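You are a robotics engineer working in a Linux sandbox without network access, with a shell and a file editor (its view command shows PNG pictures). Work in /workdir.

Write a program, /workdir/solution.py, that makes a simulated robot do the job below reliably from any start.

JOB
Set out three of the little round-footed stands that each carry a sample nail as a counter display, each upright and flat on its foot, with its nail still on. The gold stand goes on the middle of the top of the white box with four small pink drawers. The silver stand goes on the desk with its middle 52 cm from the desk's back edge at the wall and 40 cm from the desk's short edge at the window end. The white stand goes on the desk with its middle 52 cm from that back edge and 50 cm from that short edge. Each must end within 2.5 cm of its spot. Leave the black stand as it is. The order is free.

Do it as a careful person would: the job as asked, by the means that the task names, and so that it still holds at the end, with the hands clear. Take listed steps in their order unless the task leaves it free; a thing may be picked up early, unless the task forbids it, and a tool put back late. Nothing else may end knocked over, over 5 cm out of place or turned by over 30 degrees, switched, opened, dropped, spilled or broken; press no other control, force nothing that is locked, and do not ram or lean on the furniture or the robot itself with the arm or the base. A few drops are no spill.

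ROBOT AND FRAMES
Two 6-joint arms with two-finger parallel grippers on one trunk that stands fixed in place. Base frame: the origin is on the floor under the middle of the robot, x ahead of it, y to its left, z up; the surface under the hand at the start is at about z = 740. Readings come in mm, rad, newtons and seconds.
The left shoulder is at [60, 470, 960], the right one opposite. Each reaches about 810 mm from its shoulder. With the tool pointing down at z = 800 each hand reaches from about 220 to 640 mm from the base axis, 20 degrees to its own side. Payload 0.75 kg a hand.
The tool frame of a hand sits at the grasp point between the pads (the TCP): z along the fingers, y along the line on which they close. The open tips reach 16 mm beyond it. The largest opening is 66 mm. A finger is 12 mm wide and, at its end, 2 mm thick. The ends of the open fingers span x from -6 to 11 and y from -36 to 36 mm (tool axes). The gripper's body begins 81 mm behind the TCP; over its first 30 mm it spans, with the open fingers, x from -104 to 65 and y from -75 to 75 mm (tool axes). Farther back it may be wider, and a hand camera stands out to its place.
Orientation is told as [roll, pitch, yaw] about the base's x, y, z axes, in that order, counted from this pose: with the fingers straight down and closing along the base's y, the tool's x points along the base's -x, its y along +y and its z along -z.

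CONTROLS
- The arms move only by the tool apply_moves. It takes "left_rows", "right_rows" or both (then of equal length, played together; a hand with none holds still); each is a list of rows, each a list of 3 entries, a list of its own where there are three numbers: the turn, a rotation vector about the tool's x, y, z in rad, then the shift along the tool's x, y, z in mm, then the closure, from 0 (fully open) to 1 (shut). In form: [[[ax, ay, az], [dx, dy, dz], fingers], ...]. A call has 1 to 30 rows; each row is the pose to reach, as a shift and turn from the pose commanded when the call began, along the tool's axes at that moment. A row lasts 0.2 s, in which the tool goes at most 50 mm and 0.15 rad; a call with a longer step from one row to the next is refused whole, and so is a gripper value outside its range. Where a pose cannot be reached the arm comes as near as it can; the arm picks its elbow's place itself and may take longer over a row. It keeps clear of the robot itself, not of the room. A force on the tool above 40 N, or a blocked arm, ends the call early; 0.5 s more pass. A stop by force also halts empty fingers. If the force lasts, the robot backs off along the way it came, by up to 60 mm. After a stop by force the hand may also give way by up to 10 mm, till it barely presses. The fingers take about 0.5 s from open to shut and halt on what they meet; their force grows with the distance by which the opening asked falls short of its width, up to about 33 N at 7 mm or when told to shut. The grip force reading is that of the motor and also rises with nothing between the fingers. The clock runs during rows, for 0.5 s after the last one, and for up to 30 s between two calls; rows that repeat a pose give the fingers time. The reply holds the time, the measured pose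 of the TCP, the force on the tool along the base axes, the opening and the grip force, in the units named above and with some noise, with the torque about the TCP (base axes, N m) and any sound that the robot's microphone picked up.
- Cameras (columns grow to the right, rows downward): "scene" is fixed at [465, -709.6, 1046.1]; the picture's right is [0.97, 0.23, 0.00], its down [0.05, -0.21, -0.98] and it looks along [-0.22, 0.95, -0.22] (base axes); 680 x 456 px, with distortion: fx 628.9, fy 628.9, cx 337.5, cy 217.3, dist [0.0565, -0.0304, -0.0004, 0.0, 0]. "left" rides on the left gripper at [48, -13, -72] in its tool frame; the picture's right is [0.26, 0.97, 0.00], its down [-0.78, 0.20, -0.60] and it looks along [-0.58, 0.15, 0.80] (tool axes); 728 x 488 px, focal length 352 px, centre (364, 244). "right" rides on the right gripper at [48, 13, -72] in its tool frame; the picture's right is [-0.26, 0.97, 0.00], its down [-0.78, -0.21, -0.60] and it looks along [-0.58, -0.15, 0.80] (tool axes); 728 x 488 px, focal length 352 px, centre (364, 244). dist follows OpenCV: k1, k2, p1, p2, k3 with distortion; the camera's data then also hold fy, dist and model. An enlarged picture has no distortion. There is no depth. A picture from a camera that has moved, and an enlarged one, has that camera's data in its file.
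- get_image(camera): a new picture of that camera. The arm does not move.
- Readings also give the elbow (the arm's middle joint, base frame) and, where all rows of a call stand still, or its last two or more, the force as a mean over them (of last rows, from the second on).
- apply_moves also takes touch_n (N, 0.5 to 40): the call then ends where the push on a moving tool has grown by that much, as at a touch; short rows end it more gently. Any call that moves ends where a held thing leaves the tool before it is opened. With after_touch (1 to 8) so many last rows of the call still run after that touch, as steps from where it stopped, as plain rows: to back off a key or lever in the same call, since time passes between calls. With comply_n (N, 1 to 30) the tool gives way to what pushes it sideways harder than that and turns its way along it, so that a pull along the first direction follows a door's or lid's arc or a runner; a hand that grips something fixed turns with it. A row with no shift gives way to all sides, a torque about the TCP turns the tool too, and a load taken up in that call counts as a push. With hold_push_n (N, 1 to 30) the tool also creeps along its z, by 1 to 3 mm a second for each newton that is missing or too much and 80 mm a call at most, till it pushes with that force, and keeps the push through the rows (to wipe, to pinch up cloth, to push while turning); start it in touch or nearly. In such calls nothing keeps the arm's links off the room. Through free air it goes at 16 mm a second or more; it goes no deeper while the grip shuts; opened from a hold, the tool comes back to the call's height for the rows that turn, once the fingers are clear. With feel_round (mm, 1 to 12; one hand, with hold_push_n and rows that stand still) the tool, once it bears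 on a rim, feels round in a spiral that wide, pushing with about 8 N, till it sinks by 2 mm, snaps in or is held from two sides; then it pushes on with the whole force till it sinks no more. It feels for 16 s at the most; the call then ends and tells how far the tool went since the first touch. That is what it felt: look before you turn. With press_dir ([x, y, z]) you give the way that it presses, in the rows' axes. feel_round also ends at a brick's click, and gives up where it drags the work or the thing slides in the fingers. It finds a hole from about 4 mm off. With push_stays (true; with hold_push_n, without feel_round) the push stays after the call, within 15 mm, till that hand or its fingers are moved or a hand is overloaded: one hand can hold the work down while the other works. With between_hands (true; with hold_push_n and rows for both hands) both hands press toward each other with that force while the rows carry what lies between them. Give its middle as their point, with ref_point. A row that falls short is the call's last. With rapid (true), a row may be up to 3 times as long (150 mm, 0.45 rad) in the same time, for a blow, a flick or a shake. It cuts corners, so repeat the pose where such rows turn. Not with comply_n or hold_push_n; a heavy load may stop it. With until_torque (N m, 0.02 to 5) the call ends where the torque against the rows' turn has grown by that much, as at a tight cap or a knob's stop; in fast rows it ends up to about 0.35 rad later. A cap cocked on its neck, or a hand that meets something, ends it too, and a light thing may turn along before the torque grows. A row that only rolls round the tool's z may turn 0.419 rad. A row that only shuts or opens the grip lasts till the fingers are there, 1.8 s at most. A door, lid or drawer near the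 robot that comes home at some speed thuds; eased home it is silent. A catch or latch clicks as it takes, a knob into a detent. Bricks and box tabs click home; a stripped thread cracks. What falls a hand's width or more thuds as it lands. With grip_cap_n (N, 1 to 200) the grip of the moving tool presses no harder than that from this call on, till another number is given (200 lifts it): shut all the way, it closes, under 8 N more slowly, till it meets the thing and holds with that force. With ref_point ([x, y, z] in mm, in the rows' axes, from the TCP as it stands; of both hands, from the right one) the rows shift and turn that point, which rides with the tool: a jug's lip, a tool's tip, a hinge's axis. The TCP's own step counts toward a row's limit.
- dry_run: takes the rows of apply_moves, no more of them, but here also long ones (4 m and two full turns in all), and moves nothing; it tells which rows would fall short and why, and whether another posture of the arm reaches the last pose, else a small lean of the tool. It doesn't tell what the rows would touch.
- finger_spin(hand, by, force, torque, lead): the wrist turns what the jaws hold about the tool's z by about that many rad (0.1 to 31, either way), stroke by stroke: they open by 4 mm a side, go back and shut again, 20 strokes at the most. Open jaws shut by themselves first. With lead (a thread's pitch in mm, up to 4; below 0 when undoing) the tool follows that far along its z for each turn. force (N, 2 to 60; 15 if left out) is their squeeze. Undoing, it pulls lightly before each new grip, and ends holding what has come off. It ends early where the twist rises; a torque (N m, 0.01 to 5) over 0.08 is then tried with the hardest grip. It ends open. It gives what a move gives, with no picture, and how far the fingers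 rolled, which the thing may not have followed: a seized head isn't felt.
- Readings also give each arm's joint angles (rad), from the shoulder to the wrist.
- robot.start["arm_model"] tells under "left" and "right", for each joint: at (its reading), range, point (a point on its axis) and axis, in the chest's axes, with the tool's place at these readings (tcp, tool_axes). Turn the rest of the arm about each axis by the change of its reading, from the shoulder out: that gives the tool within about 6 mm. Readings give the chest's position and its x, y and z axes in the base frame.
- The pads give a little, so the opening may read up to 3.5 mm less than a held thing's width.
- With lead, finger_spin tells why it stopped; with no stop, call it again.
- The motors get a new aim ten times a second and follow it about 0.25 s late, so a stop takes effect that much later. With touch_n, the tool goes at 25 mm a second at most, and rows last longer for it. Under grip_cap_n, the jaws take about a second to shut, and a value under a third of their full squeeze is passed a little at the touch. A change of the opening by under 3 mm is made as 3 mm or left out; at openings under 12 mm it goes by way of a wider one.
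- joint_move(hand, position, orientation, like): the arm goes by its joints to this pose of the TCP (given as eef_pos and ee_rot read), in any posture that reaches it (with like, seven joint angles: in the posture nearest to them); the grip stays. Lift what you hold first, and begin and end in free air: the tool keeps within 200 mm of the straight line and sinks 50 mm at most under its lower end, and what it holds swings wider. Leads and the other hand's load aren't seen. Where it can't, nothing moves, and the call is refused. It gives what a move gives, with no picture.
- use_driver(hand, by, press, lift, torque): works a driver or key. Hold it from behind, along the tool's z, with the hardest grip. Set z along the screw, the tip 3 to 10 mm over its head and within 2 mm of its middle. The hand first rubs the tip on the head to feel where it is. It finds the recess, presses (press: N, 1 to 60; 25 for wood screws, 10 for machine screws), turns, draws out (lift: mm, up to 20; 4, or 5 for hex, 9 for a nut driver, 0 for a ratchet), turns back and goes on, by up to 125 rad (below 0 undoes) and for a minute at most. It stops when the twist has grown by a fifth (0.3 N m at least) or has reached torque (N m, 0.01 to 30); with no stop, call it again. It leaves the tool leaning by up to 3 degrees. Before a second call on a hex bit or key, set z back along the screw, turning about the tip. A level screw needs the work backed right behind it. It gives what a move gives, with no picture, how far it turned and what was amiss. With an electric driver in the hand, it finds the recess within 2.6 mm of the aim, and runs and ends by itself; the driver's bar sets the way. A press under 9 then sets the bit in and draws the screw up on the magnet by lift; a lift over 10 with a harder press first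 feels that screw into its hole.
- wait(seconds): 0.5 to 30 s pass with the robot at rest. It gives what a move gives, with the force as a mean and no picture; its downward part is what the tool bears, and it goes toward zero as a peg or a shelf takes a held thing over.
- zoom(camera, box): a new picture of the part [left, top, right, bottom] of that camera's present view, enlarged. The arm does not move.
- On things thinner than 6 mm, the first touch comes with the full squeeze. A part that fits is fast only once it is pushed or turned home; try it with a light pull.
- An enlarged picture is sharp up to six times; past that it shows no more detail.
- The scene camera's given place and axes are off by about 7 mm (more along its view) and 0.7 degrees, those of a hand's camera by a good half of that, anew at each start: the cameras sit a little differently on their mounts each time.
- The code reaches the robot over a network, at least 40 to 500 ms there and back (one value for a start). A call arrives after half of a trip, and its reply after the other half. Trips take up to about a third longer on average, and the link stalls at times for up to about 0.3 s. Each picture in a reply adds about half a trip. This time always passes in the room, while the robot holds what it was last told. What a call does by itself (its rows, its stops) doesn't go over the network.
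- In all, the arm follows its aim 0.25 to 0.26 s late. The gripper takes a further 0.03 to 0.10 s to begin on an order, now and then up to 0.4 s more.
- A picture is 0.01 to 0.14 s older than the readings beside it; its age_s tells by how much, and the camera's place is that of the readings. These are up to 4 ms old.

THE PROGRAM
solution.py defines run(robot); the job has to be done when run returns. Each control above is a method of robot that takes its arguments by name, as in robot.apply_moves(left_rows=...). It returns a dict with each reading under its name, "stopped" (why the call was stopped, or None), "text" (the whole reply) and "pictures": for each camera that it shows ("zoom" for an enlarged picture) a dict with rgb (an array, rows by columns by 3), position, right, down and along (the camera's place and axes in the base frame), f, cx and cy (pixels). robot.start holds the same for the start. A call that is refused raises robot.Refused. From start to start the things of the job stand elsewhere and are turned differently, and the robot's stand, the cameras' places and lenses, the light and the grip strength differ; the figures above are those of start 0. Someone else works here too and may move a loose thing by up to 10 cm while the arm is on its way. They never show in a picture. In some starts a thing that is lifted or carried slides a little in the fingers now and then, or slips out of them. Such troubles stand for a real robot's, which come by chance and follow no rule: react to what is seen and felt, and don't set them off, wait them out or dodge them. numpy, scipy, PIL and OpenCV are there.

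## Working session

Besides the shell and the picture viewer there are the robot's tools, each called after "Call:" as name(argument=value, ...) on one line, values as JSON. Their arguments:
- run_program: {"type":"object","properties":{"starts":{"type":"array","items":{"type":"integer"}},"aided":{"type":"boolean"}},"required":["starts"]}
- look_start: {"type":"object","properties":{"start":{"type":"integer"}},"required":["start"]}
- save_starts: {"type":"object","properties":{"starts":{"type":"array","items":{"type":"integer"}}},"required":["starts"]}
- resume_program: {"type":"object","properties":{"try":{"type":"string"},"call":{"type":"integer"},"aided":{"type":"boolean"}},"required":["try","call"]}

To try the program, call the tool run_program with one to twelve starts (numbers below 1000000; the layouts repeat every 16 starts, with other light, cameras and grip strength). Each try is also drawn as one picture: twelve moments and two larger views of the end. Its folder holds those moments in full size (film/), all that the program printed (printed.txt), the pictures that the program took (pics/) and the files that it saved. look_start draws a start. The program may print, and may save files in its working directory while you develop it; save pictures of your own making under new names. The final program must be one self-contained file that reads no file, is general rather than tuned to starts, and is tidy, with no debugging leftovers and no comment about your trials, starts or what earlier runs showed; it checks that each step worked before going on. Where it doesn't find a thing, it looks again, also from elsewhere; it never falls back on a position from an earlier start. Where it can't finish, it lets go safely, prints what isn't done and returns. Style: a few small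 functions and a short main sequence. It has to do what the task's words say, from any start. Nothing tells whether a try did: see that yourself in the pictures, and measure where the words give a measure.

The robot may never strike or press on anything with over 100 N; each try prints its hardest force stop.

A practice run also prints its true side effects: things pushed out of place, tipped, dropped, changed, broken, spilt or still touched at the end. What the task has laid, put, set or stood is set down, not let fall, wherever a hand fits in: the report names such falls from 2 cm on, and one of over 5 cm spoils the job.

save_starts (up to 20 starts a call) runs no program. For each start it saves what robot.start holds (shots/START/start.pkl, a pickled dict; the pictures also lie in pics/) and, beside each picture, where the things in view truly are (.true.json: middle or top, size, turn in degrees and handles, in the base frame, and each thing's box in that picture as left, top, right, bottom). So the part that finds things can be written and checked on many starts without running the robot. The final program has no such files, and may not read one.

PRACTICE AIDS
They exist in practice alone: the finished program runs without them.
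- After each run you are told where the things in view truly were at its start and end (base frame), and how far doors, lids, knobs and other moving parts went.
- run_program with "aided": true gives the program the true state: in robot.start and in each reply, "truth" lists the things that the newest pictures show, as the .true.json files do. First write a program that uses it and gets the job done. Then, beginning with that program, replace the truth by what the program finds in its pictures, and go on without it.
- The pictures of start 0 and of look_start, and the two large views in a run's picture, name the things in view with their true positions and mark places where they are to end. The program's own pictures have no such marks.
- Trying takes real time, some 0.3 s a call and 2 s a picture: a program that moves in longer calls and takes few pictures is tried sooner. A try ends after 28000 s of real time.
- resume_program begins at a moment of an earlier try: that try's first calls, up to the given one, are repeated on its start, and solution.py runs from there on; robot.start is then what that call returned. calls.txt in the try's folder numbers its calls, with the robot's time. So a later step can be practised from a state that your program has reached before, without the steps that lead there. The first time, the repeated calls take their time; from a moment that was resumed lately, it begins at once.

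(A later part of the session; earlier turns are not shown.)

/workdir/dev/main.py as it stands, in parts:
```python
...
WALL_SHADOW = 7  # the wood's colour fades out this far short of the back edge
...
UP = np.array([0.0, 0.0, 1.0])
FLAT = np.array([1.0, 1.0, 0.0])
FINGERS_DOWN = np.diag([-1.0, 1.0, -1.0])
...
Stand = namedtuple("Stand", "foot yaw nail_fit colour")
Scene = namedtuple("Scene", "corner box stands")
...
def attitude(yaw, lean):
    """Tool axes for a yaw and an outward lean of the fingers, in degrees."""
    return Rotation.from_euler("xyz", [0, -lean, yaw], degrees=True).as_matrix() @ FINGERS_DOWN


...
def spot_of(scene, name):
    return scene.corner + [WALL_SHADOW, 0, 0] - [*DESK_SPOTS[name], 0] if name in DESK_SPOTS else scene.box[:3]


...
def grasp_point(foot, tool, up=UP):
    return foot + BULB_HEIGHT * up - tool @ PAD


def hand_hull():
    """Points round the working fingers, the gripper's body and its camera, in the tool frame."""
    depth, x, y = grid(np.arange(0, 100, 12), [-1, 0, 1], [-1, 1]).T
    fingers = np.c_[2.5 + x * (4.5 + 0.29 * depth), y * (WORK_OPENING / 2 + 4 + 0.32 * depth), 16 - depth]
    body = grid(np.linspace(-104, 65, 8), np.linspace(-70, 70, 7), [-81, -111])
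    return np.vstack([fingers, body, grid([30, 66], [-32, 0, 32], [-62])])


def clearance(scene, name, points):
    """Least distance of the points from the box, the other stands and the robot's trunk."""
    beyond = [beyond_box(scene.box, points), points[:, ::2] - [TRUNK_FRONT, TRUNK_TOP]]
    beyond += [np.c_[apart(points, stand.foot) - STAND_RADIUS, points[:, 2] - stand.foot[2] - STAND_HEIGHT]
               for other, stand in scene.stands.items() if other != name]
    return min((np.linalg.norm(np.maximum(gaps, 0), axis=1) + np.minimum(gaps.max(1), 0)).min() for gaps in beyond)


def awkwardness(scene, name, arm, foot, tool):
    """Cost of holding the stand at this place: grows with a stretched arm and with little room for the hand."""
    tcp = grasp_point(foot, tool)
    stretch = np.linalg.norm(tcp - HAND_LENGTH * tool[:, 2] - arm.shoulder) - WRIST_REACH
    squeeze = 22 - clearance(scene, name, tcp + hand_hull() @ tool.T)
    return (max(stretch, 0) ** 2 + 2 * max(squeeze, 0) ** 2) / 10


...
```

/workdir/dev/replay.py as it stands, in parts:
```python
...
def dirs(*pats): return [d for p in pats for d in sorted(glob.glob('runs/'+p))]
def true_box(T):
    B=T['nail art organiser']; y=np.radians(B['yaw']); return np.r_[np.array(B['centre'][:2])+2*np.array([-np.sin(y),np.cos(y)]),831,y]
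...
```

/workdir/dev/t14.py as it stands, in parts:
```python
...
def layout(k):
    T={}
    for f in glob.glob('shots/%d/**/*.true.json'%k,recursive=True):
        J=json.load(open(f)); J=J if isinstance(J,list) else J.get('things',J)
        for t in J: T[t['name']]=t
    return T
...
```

```bash
cd /workdir && cat dev/t20.py && cat dev/res.py && cat dev/harness.py && ls && ls runs 2>/dev/null | tail -30
```

```text
"""nominal plans for silver, and corrections"""
from t14 import *
def one(k):
    T=layout(k); box=true_box(T); G=np.array(T['gold practice stand']['centre'])*FLAT+740*UP; o=''
    S={n:Stand(G+o,0.05,1,0) for n,o in dict(gold=[0,0,0],silver=[0,-100,0],white=[20,-210,0],black=[20,-320,0]).items()}
    sc=Scene(G+[660-WALL_SHADOW,410,0],box,S); out=[]; M.note=lambda *a: out.append(a); spot=spot_of(sc,'silver')
    for step in range(2):
        try: p=plan_move(sc,'silver',arms)
        except Trouble: return o+' none'
        a=out[-1]; P=[(grasp_point(f,t),t) for f,t in((S['silver'].foot,p.pick),(spot,p.place))]
        o+=' | %s c%3d l%2d y%3d>%3d w%d cl%d'%(a[3][0],a[2],round(-a[4][1]),a[4][2],a[5][2],max(np.linalg.norm(c-200*t[:,2]-p.arm.shoulder) for c,t in P),min(clearance(sc,'silver',c+hand_hull()@t.T) for c,t in P))
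        S['silver']=Stand(spot+[15,0,0],np.radians(a[5][2]-a[4][2]),1,0); S['white']=Stand(spot_of(sc,'white'),0,1,0); S['gold']=Stand(box[:3],0,1,0)
    return '%2d'%k+o
if __name__=='__main__': print(*Pool(2).map(one,range(16)),sep='\n')
"""summary of aided runs"""
import sys,glob,re,numpy as np
def nums(s): return np.array([float(x) for x in re.findall(r'-?\d+\.?\d*',s)])
for d in sum([sorted(glob.glob('runs/'+p)) for p in sys.argv[1:]],[]):
    L=open(d+'/log.txt').read().split('\n'); A={};B={}
    for l in L:
        for n,c,t in re.findall(r'(gold|silver|white|black|nail a)[ p]* \[(.*?)\] t(\d+)',l) if l.startswith('    pic') else []: A.setdefault(n,nums(c)); B[n]=np.r_[nums(c),int(t)]
    o=''
    if A:
        G=A['gold'][:2]; goal=dict(silver=G+[140,10],white=G+[140,-90],gold=B['nail a'][:2])
        o=' '.join('%s %s%s'%(n[0],(B[n][:2]-g).astype(int),' TILT%d'%B[n][3] if B[n][3] else '') for n,g in goal.items())+' boxmoved %d'%np.linalg.norm(A['nail a']-B['nail a'][:3])
    print(d[5:],o,'moves',sum(l.startswith('plan') for l in L),'pics',sum(l.startswith('    pic') for l in L),[l[5:] for l in L if l.startswith('STEP')],[l[8:] for l in L if l.startswith('TROUBLE')])


# ---- development harness ----
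import pickle, time
_OUT = open('log.txt', 'w'); _LOG = []; _N = [0]
def _f(x):
    if isinstance(x, str) or x is None: return str(x)
    try:
        a = np.asarray(x, float); return np.array2string(a, precision=2 if abs(a).max() < 4 else 1, suppress_small=True, floatmode='fixed')
    except Exception: return str(x)
def note(*a): print(*[_f(x) for x in a], file=_OUT, flush=True)
class _Spy:
    def __init__(s, r): s.r, s.start, s.Refused = r, r.start, r.Refused
    def __getattr__(s, n):
        def call(**k):
            rep = getattr(s.r, n)(**k); _LOG.append((n, k, rep))
            if n == 'apply_moves':
                h = 'left' if 'left_rows' in k else 'right'
                note('      mv', len(_LOG).__str__(), h[0], rep['t'], k[h + '_rows'][-1][1], '->', rep[h + '_eef_pos'], np.degrees(rep[h + '_ee_rot']).round(1).tolist().__str__(), 'F', rep[h + '_wrist_force'], rep[h + '_opening'], rep[h + '_grasp_force'], rep['stopped'] or '',
                     *[l for l in rep['text'].split('\n') if l and not l.startswith(('left', 'right', 'chest', 't:'))])
            else:
                note('    pic', len(_LOG).__str__(), n, *['%s %s t%s y%s' % (t['name'][:6], t['centre'], t['tilt'], t['yaw']) for t in rep.get('truth') or [] if n != 'zoom' and ('practice stand' in t['name'] or 'organiser' in t['name'])])
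            return rep
        return call
_run = run
def run(robot):
    t = time.process_time()
    try: _run(_Spy(robot))
    finally:
        note('cpu', time.process_time() - t); pickle.dump((robot.start, _LOG), open('log.pkl', 'wb'))
__pycache__
build.sh
dev
mont.py
pics
runs
shots
solution.py
start0
tools_truth.py
009_start136
009_start141
010_start107
010_start111
010_start134
010_start136
011_start107
011_start136
012_start200
012_start201
012_start202
012_start203
012_start204
012_start205
012_start206
012_start207
012_start208
012_start209
012_start210
012_start211
013_start214
013_start218
013_start222
013_start234
013_start250
013_start266
015_start234
016_start212
016_start213
016_start215
```

```bash
cd /workdir && cat dev/t19.py; cat dev/t14.py; cat dev/faults_shift.py; cat dev/faults.py
```

```text
"""force reading against wrist distance; first-placement errors"""
from replay import *
import re
from main import *
def nums(s): return np.array([float(x) for x in re.findall(r'-?\d+\.?\d*',s)])
R=[]
for d in dirs(*sys.argv[1:]):
    for l in open(d+'/log.txt'):
        if l.startswith('      mv'):
            x=nums(l.split('->')[1]); s=1 if l.split()[2]=='l' else -1
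            tool=Rotation.from_euler('xyz',x[3:6],degrees=True).as_matrix()@FINGERS_DOWN
            R.append((np.linalg.norm(x[:3]-200*tool[:,2]-[60,470*s,960]),np.linalg.norm(x[6:9])))
R=np.array(R)
for a in range(520,606,8):
    f=R[(R[:,0]>=a)&(R[:,0]<a+8),1]
    if len(f): print(a,len(f),np.percentile(f,[50,90,100]).round())
"""planner under random moves"""
from replay import *
import json
from multiprocessing import Pool
from main import *
def layout(k):
    T={}
    for f in glob.glob('shots/%d/**/*.true.json'%k,recursive=True):
        J=json.load(open(f)); J=J if isinstance(J,list) else J.get('things',J)
        for t in J: T[t['name']]=t
    return T
arms=[types.SimpleNamespace(name=n,shoulder=np.array([60.,470*s,960])) for n,s in(('left',1),('right',-1))]
def one(seed):
    r=np.random.default_rng(seed); T=layout(seed%16); box=true_box(T)
    G=np.array(T['gold practice stand']['centre'])*FLAT+740*UP
    S={n:Stand(G+o,0.,1,0) for n,o in dict(gold=[0,0,0],silver=[0,-100,0],white=[20,-210,0],black=[20,-320,0]).items()}
    sc=Scene(G+[660-WALL_SHADOW,410,0],box,S); name=ORDER[r.integers(3)]
    for n in ORDER[:ORDER.index(name)]: S[n]=Stand(spot_of(sc,n),0.,1,0)
    while 1:
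        f=S[name].foot+r.uniform(40,100)*heading(np.array(r.uniform(0,6.28)))
        if clearance(sc,name,f+circle(22)+40*UP)>8: break
    S[name]=Stand(f,r.uniform(-.5,.5),1,0); out=[]
    M.note=lambda *a: out.append(a)
    try: p=plan_move(sc,name,arms)
    except Trouble: return name,f-G,f,out[-1][2],-99,0,0
    tcp=grasp_point(f,p.pick)
    return name,f-G,f,out[-1][2],clearance(sc,name,tcp+hand_hull()@p.pick.T),-out[-1][4][1],out[-1][4][2]
if __name__=='__main__':
    R=Pool().map(one,range(160))
    print(len(R),'fail',sum(x[4]==-99 for x in R),'tight',sum(-99<x[4]<8 for x in R))
    for x in sorted(R,key=lambda x:x[4])[:26]: print(x[0],x[1][:2].round(),x[2][:2].round(),np.round(x[3:]))

# ---- injected faults ----
_count = {}; _ms = move_stand
def move_stand(scene, name, arms, doubted):
    k = _count[name] = _count.get(name, 0) + 1
    if name == 'silver' and k == 1:
        s = scene.stands[name]; scene = scene._replace(stands={**scene.stands, name: s._replace(foot=s.foot + [24, -32, 0])})
    if name == 'gold' and k == 1:
        d = heading(scene.box[3] + np.pi / 2); d = d * np.sign(d @ (scene.stands[name].foot - scene.box[:3]))
        scene = scene._replace(box=scene.box + np.r_[60 * d, 0])
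    _ms(scene, name, arms, doubted)

# ---- overexpose every picture ----
_vi = View.__init__
def _over(self, picture, tcp):
    _vi(self, {**picture, 'rgb': np.clip(picture['rgb'] * 1.28, 0, 253).round()}, tcp)
View.__init__ = _over
```

```bash
cd /workdir && grep -n -e '^plan' -e TROUBLE -e '^hold' -e '^touch' -e SCENE -e 'force' runs/016_start215/log.txt | cut -c1-260 | head -60
```

```text
54:SCENE [1045.5  447.5  740.0] [484.1 193.0 831.0   0.9] silver [394. -64. 740.] black [ 413. -286.  740.] white [ 413. -175.  740.] gold [393.  36. 740.] ['silver', 'white', 'gold']
55:plan silver 30.1 right [ -0.0 -40.0   2.2] [ -0.0 -40.0  60.0]
79:hold [7.2 3.2 3.8] 762.0 [532.5  47.5 740.0]
99:touch [  2.9   2.1 -10.3]
131:SCENE [1046.3  447.5  740.0] [484.7 192.9 831.0   0.9] white [ 415. -175.  740.] black [ 415. -286.  740.] silver [548.  45. 740.] gold [393.  37. 740.] ['silver', 'white', 'gold']
132:plan white 2.48 right [ -0.0 -24.0   5.2] [ -0.0 -24.0  10.0]
151:hold [3.27 3.19 1.33] 762.0 [533.3 -52.5 740.0]
168:touch [ 1.89  1.26 -2.10]
221:SCENE [1044.5  447.2  740.0] [481.6 194.5 831.0   0.9] black [ 415. -286.  740.] white [537. -48. 740.] silver [545.  47. 740.] gold [391.  38. 740.] ['silver', 'gold']
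222:plan gold 7.6 left [ -0.0 -20.0   0.3] [  0.0 -20.0   0.0]
239:hold [ 1.0 -4.2  1.3] 853.0 [481.6 194.5 831.0]
260:touch [ 1.54 -1.10 -0.80]
424:SCENE [1047.1  447.3  740.0] [485.4 193.0 831.0   0.9] gold [485. 192. 831.] black [ 415. -288.  740.] white [539. -50. 740.] silver [550.  44. 740.] ['silver']
425:plan silver 191.8 right [ -0.0 -40.0  51.0] [ -0.0 -40.0  40.0]
445:hold [-4.4  6.3 -4.2] 762.0 [534.1  47.3 740.0]
447:      mv 214 r 264.4 [-17.4   0.3 -15.7] -> [542.3  46.8 779.5] [1.1, -38.1, 50.5] F [-21.7 -21.8   3.1] 12.1 15.4 stopped in row 3 (right hand): the force on the tool passed its limit at 40 N (the readings are from after the stop); the commanded pose is n
450:      mv 217 r 268.2 [-12.0  -0.2  -8.9] -> [542.9  46.0 793.3] [1.0, -38.1, 50.2] F [ 1.50  1.70 -1.20] 12.1 15.3 stopped in row 3 (right hand): the force on the tool passed its limit at 40 N (the readings are from after the stop); the commanded pose is n
456:TROUBLE the right arm was stopped: stopped in row 3 (right hand): the force on the tool passed its limit at 40 N (the readings are from after the stop); the commanded pose is now the measured one
500:SCENE [1046.1  447.5  740.0] [484.2 192.9 831.0   0.9] silver [544.  41. 740.] black [ 414. -286.  740.] gold [484. 193. 831.] white [539. -49. 740.] ['silver']
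501:plan silver 322.8 right [  0.0 -40.0  72.6] [  0.0 -40.0  30.0]
502:TROUBLE no hand has the reach and the room for the silver stand
546:SCENE [1048.5  446.9  740.0] [486.4 191.7 831.0   0.9] black [ 414. -288.  740.] gold [486. 191. 831.] white [540. -50. 740.] silver [547.  39. 740.] ['silver']
547:plan silver 145.2 right [  0.0 -40.0  51.0] [  0.0 -40.0  30.0]
575:hold [-4.0  7.3 -5.5] 762.0 [535.5  46.9 740.0]
580:      mv 277 r 341.2 [ 1.2 15.8  1.1] -> [541.0  46.9 791.3] [1.8, -37.8, 43.9] F [6.5 5.4 0.1] 11.8 13.3 stopped in row 3 (right hand): the force on the tool passed its limit at 40 N (the readings are from after the stop); the commanded pose is now the me
591:touch [1.30 1.80 0.20]
598:TROUBLE the right arm was stopped: stopped in row 3 (right hand): the force on the tool passed its limit at 40 N (the readings are from after the stop); the commanded pose is now the measured one
642:SCENE [1046.5  447.1  740.0] [484.1 193.3 831.0   0.9] black [ 416. -287.  740.] gold [484. 193. 831.] white [538. -50. 740.] silver [548.  42. 740.] ['silver']
643:plan silver 174.2 right [  0.0 -40.0  51.4] [  0.0 -40.0  30.0]
663:hold [-5.3  5.6 -5.7] 762.0 [533.5  47.1 740.0]
666:      mv 325 r 405.3 [-8.7 -0.3 -6.6] -> [543.8  46.9 791.6] [1.4, -37.9, 50.4] F [ 1.00  2.20 -1.10] 11.9 13.4 stopped in row 2 (right hand): the force on the tool passed its limit at 40 N (the readings are from after the stop); the commanded pose is now 
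679:touch [ 2.90  2.70 -0.70]
686:TROUBLE the right arm was stopped: stopped in row 2 (right hand): the force on the tool passed its limit at 40 N (the readings are from after the stop); the commanded pose is now the measured one
734:SCENE [1046.3  446.5  740.0] [484.7 192.7 831.0   0.9] gold [485. 192. 831.] black [ 415. -288.  740.] white [539. -51. 740.] silver [549.  45. 740.] []
```

```bash
cd /workdir && OMP_NUM_THREADS=1 timeout 550 python3 dev/t20.py
```

```text
 0 | r c 13 l28 y  2> 59 w539 cl21 | r c 19 l20 y 57> 70 w574 cl20
 1 | r c 12 l32 y  2> 50 w563 cl22 | r c 42 l36 y 32> 39 w567 cl15
 2 | l c  1 l16 y  2>  0 w514 cl26 | l c  0 l20 y -2>  0 w485 cl38
 3 | l c  9 l20 y  2> 40 w562 cl19 | l c  5 l20 y 37> 40 w567 cl21
 4 | l c 16 l32 y  2> 30 w567 cl16 | l c 22 l40 y 27> 29 w567 cl14
 5 | l c 10 l16 y  2> 40 w521 cl18 | l c  6 l20 y 37> 40 w527 cl19
 6 | r c  8 l32 y  2> 30 w563 cl20 | r c 13 l36 y 27> 29 w564 cl17
 7 | r c 30 l40 y  2> 59 w576 cl30 | r c131 l40 y 42> 40 w583 cl7
 8 | l c  1 l16 y  2>  0 w514 cl26 | l c  0 l20 y -2>  0 w485 cl31
 9 | r c 11 l32 y  2> 40 w565 cl20 | r c 20 l36 y 37> 29 w564 cl14
10 | r c 30 l40 y  2> 59 w576 cl23 | r c131 l40 y 42> 40 w583 cl7
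11 | r c 16 l20 y  2> 49 w571 cl19 | r c 28 l32 y 32> 40 w550 cl17
12 | r c 12 l24 y  2> 60 w552 cl22 | r c 20 l24 y 57> 60 w561 cl16
13 | r c 16 l20 y  2> 49 w571 cl19 | r c 14 l24 y 47> 50 w567 cl16
14 | r c  9 l32 y  2> 30 w563 cl19 | r c 13 l36 y 27> 29 w564 cl17
15 | r c  8 l32 y  2> 30 w563 cl22 | r c 12 l36 y 27> 19 w564 cl17
```

```bash
cd /workdir && sed -n 55,106p runs/016_start215/log.txt | cut -c1-230; echo ...; sed -n 425,457p runs/016_start215/log.txt | cut -c1-230
```

```text
plan silver 30.1 right [ -0.0 -40.0   2.2] [ -0.0 -40.0  60.0]
      mv 18 l 21.7 [ 92.3 287.8  71.2] -> [ 255.8  399.9 1040.3] [-1.6, 0.1, -0.2] F [ 7.3 -4.8  3.1] 66.0 0.00 
      mv 19 r 24.8 [-60.9 332.0  86.1] -> [311.1 -71.5 956.4] [-0.4, -39.9, 2.4] F [ -4.5 -16.3  -2.2] 48.0 0.10 
      mv 20 r 26.4 [74.2  5.0 93.2] -> [316.1 -62.9 841.7] [0.2, -40.7, 2.0] F [-0.4  1.6  5.0] 48.0 0.00 
      mv 21 r 27.4 [ 4.8 -4.1  1.8] -> [313.7 -66.6 835.6] [0.1, -40.2, 2.4] F [0.90 3.60 3.70] 48.0 0.00 
    pic 22 get_image gold p [390.0, 40.0, 761.0] t0 y-90.0 nail a [479.0, 198.0, 785.0] t0 y-129.0 silver [390.0, -60.0, 761.0] t0 y-90.0 white  [410.0, -170.0, 761.0] t0 y-90.0 black  [410.0, -280.0, 761.0] t0 y-90.0
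servo 100.0 [406.6 -65.0 744.9] [ 1.33 -0.01] 0.32 silver -0.07 miss [-34.2  -2.6 103.9]
      mv 23 r 29.7 [-25.4  -2.4  58.9] -> [368.3 -69.5 804.9] [-0.6, -39.7, 2.2] F [ -8.2 -13.0   5.5] 48.0 0.10 
      mv 24 r 30.7 [-3.69  2.95  0.23] -> [371.4 -66.9 806.9] [-0.3, -39.9, 2.5] F [ -7.7 -13.0   5.9] 48.0 0.20 
    pic 25 get_image gold p [390.0, 40.0, 761.0] t0 y-90.0 nail a [479.0, 198.0, 785.0] t0 y-129.0 silver [390.0, -60.0, 761.0] t0 y-90.0 white  [410.0, -170.0, 761.0] t0 y-90.0 black  [410.0, -280.0, 761.0] t0 y-90.0
servo 45.0 [402.8 -63.3 744.9] [-2.68  0.04] 0.42 silver -0.07 miss [-4.7  2.6 41.0]
      mv 26 r 32.8 [-1.5  2.6 29.0] -> [390.0 -62.4 786.4] [-0.2, -42.5, 2.7] F [ -7.4 -12.8   5.5] 48.0 0.00 
    pic 27 get_image gold p [390.0, 40.0, 761.0] t0 y-90.0 nail a [479.0, 198.0, 785.0] t0 y-129.0 silver [390.0, -60.0, 761.0] t0 y-90.0 white  [410.0, -170.0, 761.0] t0 y-90.0 black  [410.0, -280.0, 761.0] t0 y-90.0
seat right [-2.37 -1.34  2.53] 0.63
servo 12.0 [402.7 -61.6 744.2] [-1.38 -0.63] 0.40 silver -0.12 miss [-2.6 -0.0 14.2]
      mv 28 r 34.6 [-2.6 -0.0 14.2] -> [402.8 -61.6 776.6] [0.0, -42.8, 2.5] F [ -8.7 -12.5   6.3] 48.0 0.00 
      mv 29 r 35.6 [ 0.19 -0.29 -1.65] -> [402.3 -61.4 776.4] [0.4, -42.4, 1.7] F [-5.0 -8.8  3.1] 48.0 0.00 
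      mv 30 r 36.5 [-0.51 -0.87 -2.49] -> [402.6 -62.9 777.1] [-0.3, -42.7, 2.0] F [-3.1 -8.1  2.1] 48.0 0.00 
      mv 31 r 37.5 [ 0.60  1.67 -1.90] -> [400.6 -60.9 777.5] [-0.4, -42.8, 2.4] F [ 0.80 -1.80  1.20] 48.0 0.10 
    pic 32 get_image gold p [390.0, 40.0, 761.0] t0 y-90.0 nail a [479.0, 198.0, 785.0] t0 y-129.0 silver [390.0, -60.0, 761.0] t0 y-90.0 white  [410.0, -170.0, 761.0] t0 y-90.0 black  [410.0, -280.0, 761.0] t0 y-90.0
seat right [-2.64 -1.39  2.48] 0.64
servo 0.00 [401.5 -61.5 744.7] [-1.35 -0.71] 0.41 silver -0.09 miss [-0.24 -0.89 -0.67]
      mv 33 r 40.9 [0.00 0.00 0.00] -> [400.5 -60.8 777.4] [-0.4, -42.8, 2.5] F [1.00 0.80 1.80] 11.8 14.2 
      mv 34 r 41.9 [0.00 0.00 0.00] -> [400.5 -60.8 777.3] [-0.4, -42.8, 2.5] F [0.30 0.70 1.10] 11.8 14.0 
hold [7.2 3.2 3.8] 762.0 [532.5  47.5 740.0]
      mv 35 r 43.0 [-14.9  -0.1 -16.1] -> [398.6 -63.6 782.4] [-2.1, -41.9, 3.7] F [  5.5   9.8 -11.3] 11.8 13.6 
      mv 36 r 44.2 [-12.8   2.3 -11.3] -> [400.5 -60.7 799.9] [-0.2, -42.7, 2.5] F [  8.6  16.2 -10.2] 11.8 13.3 
    pic 37 get_image gold p [390.0, 40.0, 761.0] t0 y-90.0 nail a [479.0, 198.0, 785.0] t0 y-129.0 silver [390.0, -59.0, 785.0] t1 y-90.0 white  [410.0, -170.0, 761.0] t0 y-90.0 black  [410.0, -280.0, 761.0] t0 y-90.0
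      mv 38 r 46.0 [-35.1  35.1  32.5] -> [444.3 -21.7 819.5] [0.5, -43.9, 21.3] F [ -9.1 -11.7   5.2] 11.8 13.7 
      mv 39 r 47.2 [12.5 -2.9 15.4] -> [447.3 -25.1 799.8] [-0.2, -42.8, 21.9] F [ -9.3 -12.8   6.6] 11.8 13.2 
      mv 40 r 49.0 [-41.6  18.8  38.8] -> [493.1  14.7 797.8] [-0.2, -42.2, 40.9] F [-11.2 -14.2   5.0] 11.8 13.7 
      mv 41 r 50.7 [-44.4  -3.3  38.2] -> [539.4  52.3 799.8] [-0.6, -43.2, 60.3] F [-24.3 -21.1   4.2] 11.8 13.6 
      mv 42 r 51.7 [ 5.2 -1.0  3.3] -> [539.8  51.9 797.2] [-0.3, -43.4, 60.3] F [-5.0 -3.2  5.6] 11.8 13.9 
      mv 43 r 52.6 [4.1 0.0 4.4] -> [539.7  50.9 790.1] [-0.2, -43.2, 60.2] F [-6.8 -6.4  4.5] 11.8 13.5 
      mv 44 r 53.6 [ 2.40 -0.08  1.86] -> [539.4  50.6 785.2] [0.0, -43.1, 60.1] F [-8.2 -7.6  5.5] 11.8 13.8 
      mv 45 r 54.5 [ 2.10 -0.20  2.14] -> [539.3  49.8 780.6] [0.1, -42.8, 60.1] F [-21.3 -20.3   7.4] 11.8 13.7 
      mv 46 r 55.5 [1.54 0.10 2.66] -> [539.0  49.7 777.7] [0.1, -42.8, 60.0] F [-20.1 -17.9   7.0] 11.8 13.5 
      mv 47 r 56.5 [ 1.37 -0.10  2.82] -> [540.4  50.6 774.7] [0.1, -42.8, 60.0] F [-21.9 -19.5   6.2] 11.8 13.5 
      mv 48 r 57.4 [2.46 0.66 1.82] -> [540.8  50.5 773.4] [0.0, -42.9, 60.0] F [-15.2 -13.6   6.3] 11.8 13.9 
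      mv 49 r 58.4 [2.04 0.00 2.20] -> [540.7  50.4 770.6] [0.0, -43.0, 60.0] F [-14.2 -13.6   7.2] 11.8 14.1 
      mv 50 r 59.3 [2.45 1.02 1.82] -> [541.7  50.7 769.7] [-0.2, -43.3, 60.0] F [-4.7 -5.3  5.5] 11.8 13.3 
      mv 51 r 60.3 [2.06 0.01 2.18] -> [541.3  51.1 768.2] [-0.2, -43.4, 60.1] F [-13.9 -13.9   8.8] 11.8 13.9 
      mv 52 r 61.2 [2.06 0.01 2.18] -> [542.0  52.0 767.5] [-0.2, -43.5, 60.0] F [-18.9 -17.2   9.5] 11.8 13.9 
      mv 53 r 62.2 [2.07 0.01 2.17] -> [542.4  52.5 767.0] [-0.2, -43.9, 60.0] F [-11.3 -10.5   9.7] 11.7 13.4 
touch [  2.9   2.1 -10.3]
      mv 54 r 63.2 [-7.9 -0.0 -8.2] -> [542.3  52.0 766.5] [-0.2, -43.8, 59.8] F [22.0 17.9 -3.6] 11.7 13.3 
    pic 55 get_image gold p [390.0, 40.0, 761.0] t0 y-90.0 nail a [479.0, 198.0, 785.0] t0 y-129.0 silver [545.0, 48.0, 761.0] t0 y-35.0 white  [410.0, -170.0, 761.0] t0 y-90.0
      mv 56 r 64.8 [0.00 0.00 0.00] -> [542.4  52.1 766.5] [-0.3, -43.8, 59.9] F [-3.70 -3.10  0.10] 47.7 0.10 
      mv 57 r 65.8 [0.00 0.00 0.00] -> [542.4  52.1 766.5] [-0.2, -43.8, 59.8] F [-3.50 -2.30 -0.60] 47.7 0.00 
      mv 58 r 68.2 [-41.5  -0.2 -43.3] -> [537.5  47.8 800.3] [0.3, -41.5, 60.1] F [11.8 12.1 -8.0] 47.7 0.00 
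      mv 59 r 69.7 [-22.0  -2.0 -15.5] -> [541.4  50.0 824.5] [0.0, -43.0, 59.7] F [ 2.6  0.9 -8.5] 47.7 0.10 
    pic 60 get_image gold p [390.0, 40.0, 761.0] t0 y-90.0 nail a [479.0, 198.0, 785.0] t0 y-129.0 silver [545.0, 48.0, 761.0] t0 y-35.0 white  [410.0, -170.0, 761.0] t0 y-90.0
...
plan silver 191.8 right [ -0.0 -40.0  51.0] [ -0.0 -40.0  40.0]
      mv 198 l 242.2 [ 53.6 229.5 120.7] -> [ 249.5  400.3 1040.0] [-1.1, 0.0, -0.2] F [ 6.7 -4.5  6.3] 66.0 0.00 
      mv 199 r 246.2 [-246.4  377.9  113.6] -> [496.9 -24.3 953.4] [-0.3, -39.0, 50.9] F [-15.5 -16.8  -2.1] 49.5 0.00 
      mv 200 r 247.7 [68.4  2.1 94.1] -> [502.1 -12.6 842.3] [0.0, -40.9, 50.9] F [3.9 3.6 6.2] 49.5 0.10 
      mv 201 r 248.7 [ 8.0 -1.7 -0.3] -> [496.8 -16.4 833.7] [0.2, -40.0, 51.5] F [5.4 6.4 3.6] 49.5 0.20 
    pic 202 get_image gold p [481.0, 195.0, 852.0] t0 y-91.0 nail a [479.0, 198.0, 785.0] t0 y-129.0 silver [545.0, 48.0, 761.0] t0 y-35.0 white  [534.0, -45.0, 761.0] t0 y-84.0
servo 100.0 [534.9  40.9 738.3] [-3.21  0.21] 0.38 silver 0.13 miss [-11.8   6.9  90.8]
      mv 203 r 250.8 [-2.8  7.4 45.8] -> [511.8   7.3 797.6] [-0.1, -39.6, 50.9] F [-15.5 -17.9   3.6] 49.5 0.00 
      mv 204 r 251.8 [-4.6  4.5  0.1] -> [511.5  13.7 802.3] [-0.1, -40.1, 51.0] F [-2.3 -2.3  5.1] 49.5 0.00 
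    pic 205 get_image gold p [481.0, 195.0, 852.0] t0 y-91.0 nail a [479.0, 198.0, 785.0] t0 y-129.0 silver [545.0, 48.0, 761.0] t0 y-35.0 white  [534.0, -45.0, 761.0] t0 y-84.0
servo 45.0 [542.9  49.3 732.6] [0.79 0.05] 0.44 silver 0.24 miss [-12.9  -2.1  58.3]
      mv 206 r 254.2 [-10.7  -2.3  46.3] -> [535.4  42.2 771.9] [0.8, -39.5, 50.5] F [-21.3 -22.6   6.6] 49.5 0.10 
      mv 207 r 255.2 [-1.82 -1.74 -0.98] -> [535.9  42.7 773.5] [0.7, -39.3, 50.6] F [-21.4 -22.0   5.3] 49.5 0.00 
    pic 208 get_image gold p [481.0, 195.0, 852.0] t0 y-91.0 nail a [479.0, 198.0, 785.0] t0 y-129.0 silver [545.0, 48.0, 761.0] t0 y-35.0 white  [534.0, -45.0, 761.0] t0 y-84.0
servo 12.0 [543.9  49.2 734.7] [1.20 0.95] 0.42 silver 0.29 miss [-4.8 -2.4 10.8]
      mv 209 r 257.1 [-4.8 -2.4 10.8] -> [544.0  50.2 769.3] [0.5, -39.4, 50.9] F [-20.4 -20.0   6.0] 49.5 0.00 
    pic 210 get_image gold p [481.0, 195.0, 852.0] t0 y-91.0 nail a [479.0, 198.0, 785.0] t0 y-129.0 silver [545.0, 48.0, 761.0] t0 y-35.0 white  [534.0, -45.0, 761.0] t0 y-84.0
servo 0.00 [544.1  49.0 735.3] [1.55 0.62] 0.44 silver 0.25 miss [ 0.60 -1.26  0.19]
      mv 211 r 261.1 [0.00 0.00 0.00] -> [544.9  49.1 769.1] [0.8, -39.1, 50.5] F [-19.6 -19.9   4.7] 12.5 11.6 
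      mv 212 r 262.1 [0.00 0.00 0.00] -> [545.1  49.6 769.3] [0.9, -39.3, 50.5] F [-11.6 -11.4   4.8] 12.5 11.7 
hold [-4.4  6.3 -4.2] 762.0 [534.1  47.3 740.0]
      mv 213 r 263.2 [-13.9   0.3 -17.0] -> [542.5  46.3 768.2] [0.9, -37.6, 50.6] F [ 5.8  4.3 -6.8] 12.1 15.1 
      mv 214 r 264.4 [-17.4   0.3 -15.7] -> [542.3  46.8 779.5] [1.1, -38.1, 50.5] F [-21.7 -21.8   3.1] 12.1 15.4 stopped in row 3 (right hand): the force on the tool passed its limit at 40 N (the readings are from after the stop
      mv 215 r 265.4 [-7.3  0.2 -9.3] -> [540.3  44.8 775.2] [1.2, -37.4, 50.5] F [10.0 10.4 -5.5] 12.1 15.2  stops so far: 1, the hardest at 40 N
      mv 216 r 266.5 [-12.0  -0.0 -11.1] -> [539.2  43.7 777.0] [1.2, -36.6, 50.6] F [ 14.8  14.5 -10.4] 12.1 15.7  stops so far: 1, the hardest at 40 N
      mv 217 r 268.2 [-12.0  -0.2  -8.9] -> [542.9  46.0 793.3] [1.0, -38.1, 50.2] F [ 1.50  1.70 -1.20] 12.1 15.3 stopped in row 3 (right hand): the force on the tool passed its limit at 40 N (the readings are from after the stop
      mv 218 r 269.3 [0.00 0.00 0.00] -> [542.9  46.0 793.3] [1.0, -38.1, 50.2] F [-0.90 -1.30 -0.30] 48.1 0.10  stops so far: 2, the hardest at 40 N
      mv 219 r 270.3 [0.00 0.00 0.00] -> [542.9  45.9 793.3] [1.0, -38.1, 50.2] F [-0.90 -0.60 -0.40] 48.1 0.10  stops so far: 2, the hardest at 40 N
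      mv 220 r 272.6 [-37.0   0.8 -47.2] -> [539.5  42.2 827.2] [1.2, -35.9, 50.2] F [-2.4 -2.4 -8.6] 48.1 0.00  stops so far: 2, the hardest at 40 N
      mv 221 r 274.2 [-19.4   0.1 -18.2] -> [543.3  46.3 856.6] [1.1, -38.6, 50.2] F [10.7  9.9 -6.4] 48.1 0.10  stops so far: 2, the hardest at 40 N
    pic 222 get_image gold p [481.0, 195.0, 852.0] t0 y-91.0 nail a [479.0, 198.0, 785.0] t0 y-129.0 silver [542.0, 44.0, 761.0] t0 y-34.0 white  [534.0, -45.0, 761.0] t0 y-84.0
TROUBLE the right arm was stopped: stopped in row 3 (right hand): the force on the tool passed its limit at 40 N (the readings are from after the stop); the commanded pose is now the measured one
      mv 223 r 276.0 [-61.4   1.5 -76.9] -> [544.4  46.3 959.1] [0.8, -39.1, 50.4] F [13.4 13.0 -3.1] 48.1 0.10  stops so far: 2, the hardest at 40 N
```

```bash
cd /workdir && python3 dev/t19.py '01*' 2>&1 | tail -15; python3 - <<'E'
import pickle
s,L=pickle.load(open('/workdir/runs/016_start215/log.pkl','rb'))
print(s['arm_model']['right'])
print(L[213][2]['text'])
E
```

```text
520 107 [11. 21. 25.]
528 152 [18. 23. 26.]
536 215 [15. 23. 28.]
544 303 [20. 23. 27.]
552 189 [11. 23. 27.]
560 267 [16. 25. 30.]
568 170 [13. 29. 33.]
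576 149 [17. 29. 35.]
584 85 [17. 33. 39.]
592 13 [15. 22. 33.]
600 15 [20. 27. 27.]
{'at': [0.72885, 0.21398, 0.0, 1.44304, 0.00035, 1.49662, 0.72676], 'range': [[-3.05433, 3.05433], [-1.81514, 1.22173], [0.0, 0.0], [0.03491, 3.10669], [-3.05433, 3.05433], [-1.8326, 2.19911], [-3.05433, 3.05433]], 'point': [[60.0, -470.0, -48.0], [60.0, -470.0, 0.0], [60.0, -470.0, 0.0], [150.9, -388.8, 280.5], [299.6, -256.1, 263.3], [373.9, -189.7, 254.6], [372.9, -190.6, 149.9]], 'axis': [[0.0, 0.0, 1.0], [-0.666, 0.7459, 0.0], [0.0, 0.0, 0.0], [-0.666, 0.7459, 0.0], [0.7432, 0.6635, -0.0862], [-0.666, 0.746, 0.0004], [-0.0094, -0.0078, -0.9999]], 'slides': [False, False, False, False, False, False, False], 'tcp': [372.1, -191.3, 54.9], 'tool_axes': [[-1.0, -0.0013, 0.0086], [-0.0013, 1.0, -0.0078], [-0.0086, -0.0078, -0.9999]]}
t: 264.4
left_eef_pos: [249.1, 400.7, 1039.0]
left_ee_rot: [-0.021, -0.002, -0.002]
left_wrist_force: [-1.0, -0.6, -0.9]
left_ft_torque: [0.1, 0.01, 0.01]
left_opening: 66.0
left_grasp_force: 0.0
left_joint angles: [0.332, -0.531, 0.0, 2.135, 0.019, 1.529, 0.33]
left_elbow: [-35.0, 503.1, 1249.1]
right_eef_pos: [542.3, 46.8, 779.5]
right_ee_rot: [0.019, -0.665, 0.882]
right_wrist_force: [-21.7, -21.8, 3.1]
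right_ft_torque: [0.26, -0.3, -0.07]
right_opening: 12.1
right_grasp_force: 15.4
right_joint angles: [0.801, 1.154, 0.0, 0.723, 0.12, 0.607, -0.164]
right_elbow: [268.1, -256.1, 1027.1]
right joints allow a turn about the tool's z of: [3.142, -2.793]
chest position: [-0.0, 0.2, 960.1]
chest axes: [[1.0, 0.0, 0.0], [0.0, 1.0, 0.0], [0.0, 0.0, 1.0]]
stops so far: 1, the hardest at 40 N
stopped in row 3 (right hand): the force on the tool passed its limit at 40 N (the readings are from after the stop); the commanded pose is now the measured one
```

```bash
cd /workdir && cat > dev/t21.py <<'E'
"""per start: largest force reading and friction level"""
from replay import *
import re
from main import *
def nums(s): return np.array([float(x) for x in re.findall(r'-?\d+\.?\d*',s)])
for d in dirs(*sys.argv[1:]):
    R={1:[],-1:[]}
    for l in open(d+'/log.txt'):
        if l.startswith('      mv'):
            x=nums(l.split('->')[1]); s=1 if l.split()[2]=='l' else -1
            tool=Rotation.from_euler('xyz',x[3:6],degrees=True).as_matrix()@FINGERS_DOWN
            w=np.linalg.norm(x[:3]-200*tool[:,2]-[60,470*s,960])
            R[s].append((w,np.linalg.norm(x[6:9]),np.linalg.norm(x[6:9])*np.sqrt(max(310**2-w*w/4,1))/1000))
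    print(d[5:],*['%s w%d F%d tau%.1f'%('l' if s>0 else 'r',*np.array(r).max(0)[:2],np.percentile(np.array(r)[:,2],95)) for s,r in R.items()])
E
python3 dev/t21.py '012*' '013*' '016*' '009*'
```

```text
012_start200 l w563 F24 tau3.5 r w589 F27 tau3.6
012_start201 l w562 F23 tau3.9 r w591 F31 tau3.8
012_start202 l w566 F22 tau3.6 r w600 F30 tau3.3
012_start203 l w562 F26 tau4.4 r w598 F28 tau3.4
012_start204 l w565 F23 tau3.6 r w570 F27 tau4.0
012_start205 l w604 F29 tau3.6 r w535 F21 tau3.7
012_start206 l w567 F23 tau3.5 r w597 F32 tau3.9
012_start207 l w565 F26 tau4.0 r w584 F30 tau3.9
012_start208 l w562 F24 tau3.9 r w552 F22 tau3.5
012_start209 l w567 F25 tau3.9 r w585 F25 tau3.3
012_start210 l w561 F28 tau4.2 r w583 F22 tau3.1
012_start211 l w588 F31 tau4.2 r w537 F22 tau3.8
013_start214 l w567 F26 tau4.0 r w584 F28 tau3.5
013_start218 l w563 F22 tau3.6 r w596 F26 tau3.4
013_start222 l w567 F23 tau3.8 r w585 F30 tau3.8
013_start234 l w580 F26 tau3.3 r w597 F28 tau3.2
013_start250 l w562 F23 tau3.7 r w583 F26 tau3.4
013_start266 l w561 F22 tau3.7 r w579 F25 tau3.3
016_start212 l w592 F30 tau3.8 r w577 F24 tau3.4
016_start213 l w569 F26 tau3.9 r w573 F21 tau3.0
016_start215 l w565 F24 tau3.8 r w604 F38 tau3.8
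009_start106 l w563 F22 tau3.3 r w593 F32 tau3.4
009_start134 l w571 F26 tau3.9 r w579 F29 tau3.8
009_start136 l w572 F25 tau3.8 r w576 F28 tau3.7
009_start141 l w598 F27 tau3.8 r w587 F34 tau4.7
```

```bash
cd /workdir && cat > dev/t22.py <<'E'
"""reach and room at the silver spot per arm and lean"""
from t14 import *
for k in 7,10,0,11,4,1:
    T=layout(k); box=true_box(T); G=np.array(T['gold practice stand']['centre'])*FLAT+740*UP
    S={n:Stand(G+o,0.05,1,0) for n,o in dict(gold=[0,0,0],silver=[0,-100,0],white=[20,-210,0],black=[20,-320,0]).items()}
    sc=Scene(G+[660-WALL_SHADOW,410,0],box,S); spot=spot_of(sc,'silver'); print(k,spot,box.round(1))
    for arm in arms:
        o=[]
        for lean in range(12,61,8):
            best=[]
            for yaw in range(-90,91,10):
                t=attitude(yaw,lean); c=grasp_point(spot,t)
                best.append((awkwardness(sc,'silver',arm,spot,t)+0.01*np.linalg.norm(c-200*t[:,2]-arm.shoulder),yaw,np.linalg.norm(c-200*t[:,2]-arm.shoulder),clearance(sc,'silver',c+hand_hull()@t.T)))
            o.append('l%d y%d w%d c%d'%(lean,*min(best)[1:]))
        print('  ',arm.name[0],' | '.join(o))
for lean in range(36,61,4):
    t=attitude(0,lean); print(lean,(grasp_point(np.zeros(3),t)+hand_hull()@t.T)[:,2].min().round(),(grasp_point(np.zeros(3),t)+hand_hull()[-6:]@t.T)[:,2].min().round())
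E
python3 dev/t22.py
```

```text
7 [530.  50. 740.] [480.6 196.7 831.   -2.3]
   l l12 y-10 w597 c7 | l20 y0 w582 c0 | l28 y10 w577 c5 | l36 y20 w584 c9 | l44 y20 w579 c9 | l52 y20 w576 c3 | l60 y10 w546 c-9
   r l12 y50 w661 c23 | l20 y50 w634 c23 | l28 y50 w607 c24 | l36 y50 w584 c16 | l44 y60 w566 c29 | l52 y60 w550 c25 | l60 y60 w537 c26
10 [530.  50. 740.] [504.  181.1 831.   -1.5]
   l l12 y0 w601 c-4 | l20 y10 w591 c0 | l28 y10 w577 c0 | l36 y20 w584 c4 | l44 y20 w579 c5 | l52 y20 w576 c3 | l60 y10 w546 c-9
   r l12 y60 w662 c10 | l20 y50 w634 c11 | l28 y50 w607 c17 | l36 y50 w584 c16 | l44 y60 w566 c23 | l52 y60 w550 c23 | l60 y60 w537 c22
0 [480.   0. 740.] [441.2 142.1 831.    2.1]
   l l12 y-20 w595 c-1 | l20 y-20 w572 c-6 | l28 y10 w586 c1 | l36 y10 w577 c0 | l44 y10 w570 c0 | l52 y10 w566 c1 | l60 y0 w537 c-8
   r l12 y70 w593 c13 | l20 y70 w568 c21 | l28 y70 w545 c28 | l36 y60 w516 c26 | l44 y60 w496 c29 | l52 y60 w480 c25 | l60 y60 w468 c26
11 [430.  50. 740.] [428.2 165.  831.   -3. ]
   l l12 y60 w573 c18 | l20 y50 w573 c19 | l28 y40 w565 c19 | l36 y30 w549 c14 | l44 y20 w526 c6 | l52 y20 w527 c3 | l60 y10 w499 c-9
   r l12 y60 w598 c18 | l20 y60 w571 c25 | l28 y50 w545 c25 | l36 y60 w521 c32 | l44 y60 w501 c29 | l52 y60 w484 c25 | l60 y60 w472 c26
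4 [530. 100. 740.] [501.  239.3 831.    1.4]
   l l12 y0 w567 c0 | l20 y30 w576 c7 | l28 y30 w570 c13 | l36 y30 w565 c14 | l44 y20 w539 c10 | l52 y10 w510 c3 | l60 y0 w481 c-8
   r l12 y60 w699 c19 | l20 y50 w671 c20 | l28 y50 w645 c25 | l36 y50 w621 c16 | l44 y60 w603 c27 | l52 y60 w586 c25 | l60 y60 w573 c26
1 [480.  50. 740.] [458.  184.9 831.    1.6]
   l l12 y10 w572 c1 | l20 y20 w568 c3 | l28 y30 w577 c9 | l36 y30 w575 c13 | l44 y20 w551 c5 | l52 y20 w549 c3 | l60 y0 w493 c-8
   r l12 y60 w629 c13 | l20 y60 w602 c21 | l28 y50 w575 c21 | l36 y60 w553 c27 | l44 y60 w532 c27 | l52 y60 w515 c25 | l60 y60 w503 c26
36 16.0 45.0
40 17.0 39.0
44 17.0 32.0
48 17.0 26.0
52 18.0 19.0
56 13.0 13.0
60 7.0 7.0
```

```bash
cd /workdir && ls runs/012_start200 && cat > dev/t23.py <<'E'
"""survey error of (stand - spot) for stands near their spots; first-placement errors"""
import sys,glob,re,numpy as np
def nums(s): return np.array([float(x) for x in re.findall(r'-?\d+\.?\d*',s)])
E={n:[] for n in('silver','white','gold')}; F={n:[] for n in E}
for d in sum([sorted(glob.glob('runs/'+p)) for p in sys.argv[1:]],[]):
    A={};B={};seen=set()
    for l in open(d+'/log.txt'):
        if l.startswith('    pic'):
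            for n,c,t in re.findall(r'(gold|silver|white|black|nail a)[ p]* \[(.*?)\] t(\d+)',l): A.setdefault(n,nums(c)); B[n]=nums(c)
        if l.startswith('SCENE') and A:
            v=re.findall(r'\[(.*?)\]',l); c,b=nums(v[0]),nums(v[1]); G=A['gold'][:2]
            goal=dict(silver=G+[140,10],white=G+[140,-90],gold=B['nail a'][:2]); spot=dict(silver=c[:2]+[7-520,-400],white=c[:2]+[7-520,-500],gold=b[:2])
            for n,f in re.findall(r'(gold|silver|white) \[(.*?)\]',l):
                e=B[n][:2]-goal[n]
                if np.linalg.norm(e)<40:
                    E[n].append(nums(f)[:2]-spot[n]-e)
                    if n not in seen: seen.add(n); F[n].append(e)
for name,D in ('survey',E),('first',F):
    for n,e in D.items():
        e=np.array(e); print(name,n,len(e),'mean',e.mean(0).round(1),'sd',e.std(0).round(1),'norm',np.percentile(np.linalg.norm(e,axis=1),[50,90,100]).round(1))
E
python3 dev/t23.py '009*' '010*' '011*' '013*' '015*' '016*'; grep -c '^plan' runs/012*/log.txt | tr '\n' ' '
```

```text
calls.txt
film
film.png
log.pkl
log.txt
pics
printed.txt
solution.py
survey silver 66 mean [1.2 0.7] sd [2.7 1.4] norm [3.3 4.3 7.3]
survey white 66 mean [1.5 0.5] sd [2.9 1.9] norm [3.6 5.2 7.9]
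survey gold 26 mean [0.8 0.7] sd [1.7 1.2] norm [2.1 3.3 3.8]
first silver 20 mean [-2.7 -0.6] sd [7.6 2.5] norm [ 6.1 15.2 16. ]
first white 19 mean [-3.7  1.3] sd [8.7 4.4] norm [ 6.4 17.8 25.3]
first gold 19 mean [-2.6 -0.1] sd [4.2 2.3] norm [ 2.2  9.3 15.1]
runs/012_start200/log.txt:3 runs/012_start201/log.txt:3 runs/012_start202/log.txt:4 runs/012_start203/log.txt:3 runs/012_start204/log.txt:3 runs/012_start205/log.txt:3 runs/012_start206/log.txt:3 runs/012_start207/log.txt:3 runs/012_start208/log.txt:3 runs/012_start209/log.txt:3 runs/012_start210/log.txt:3 runs/012_start211/log.txt:3 
```

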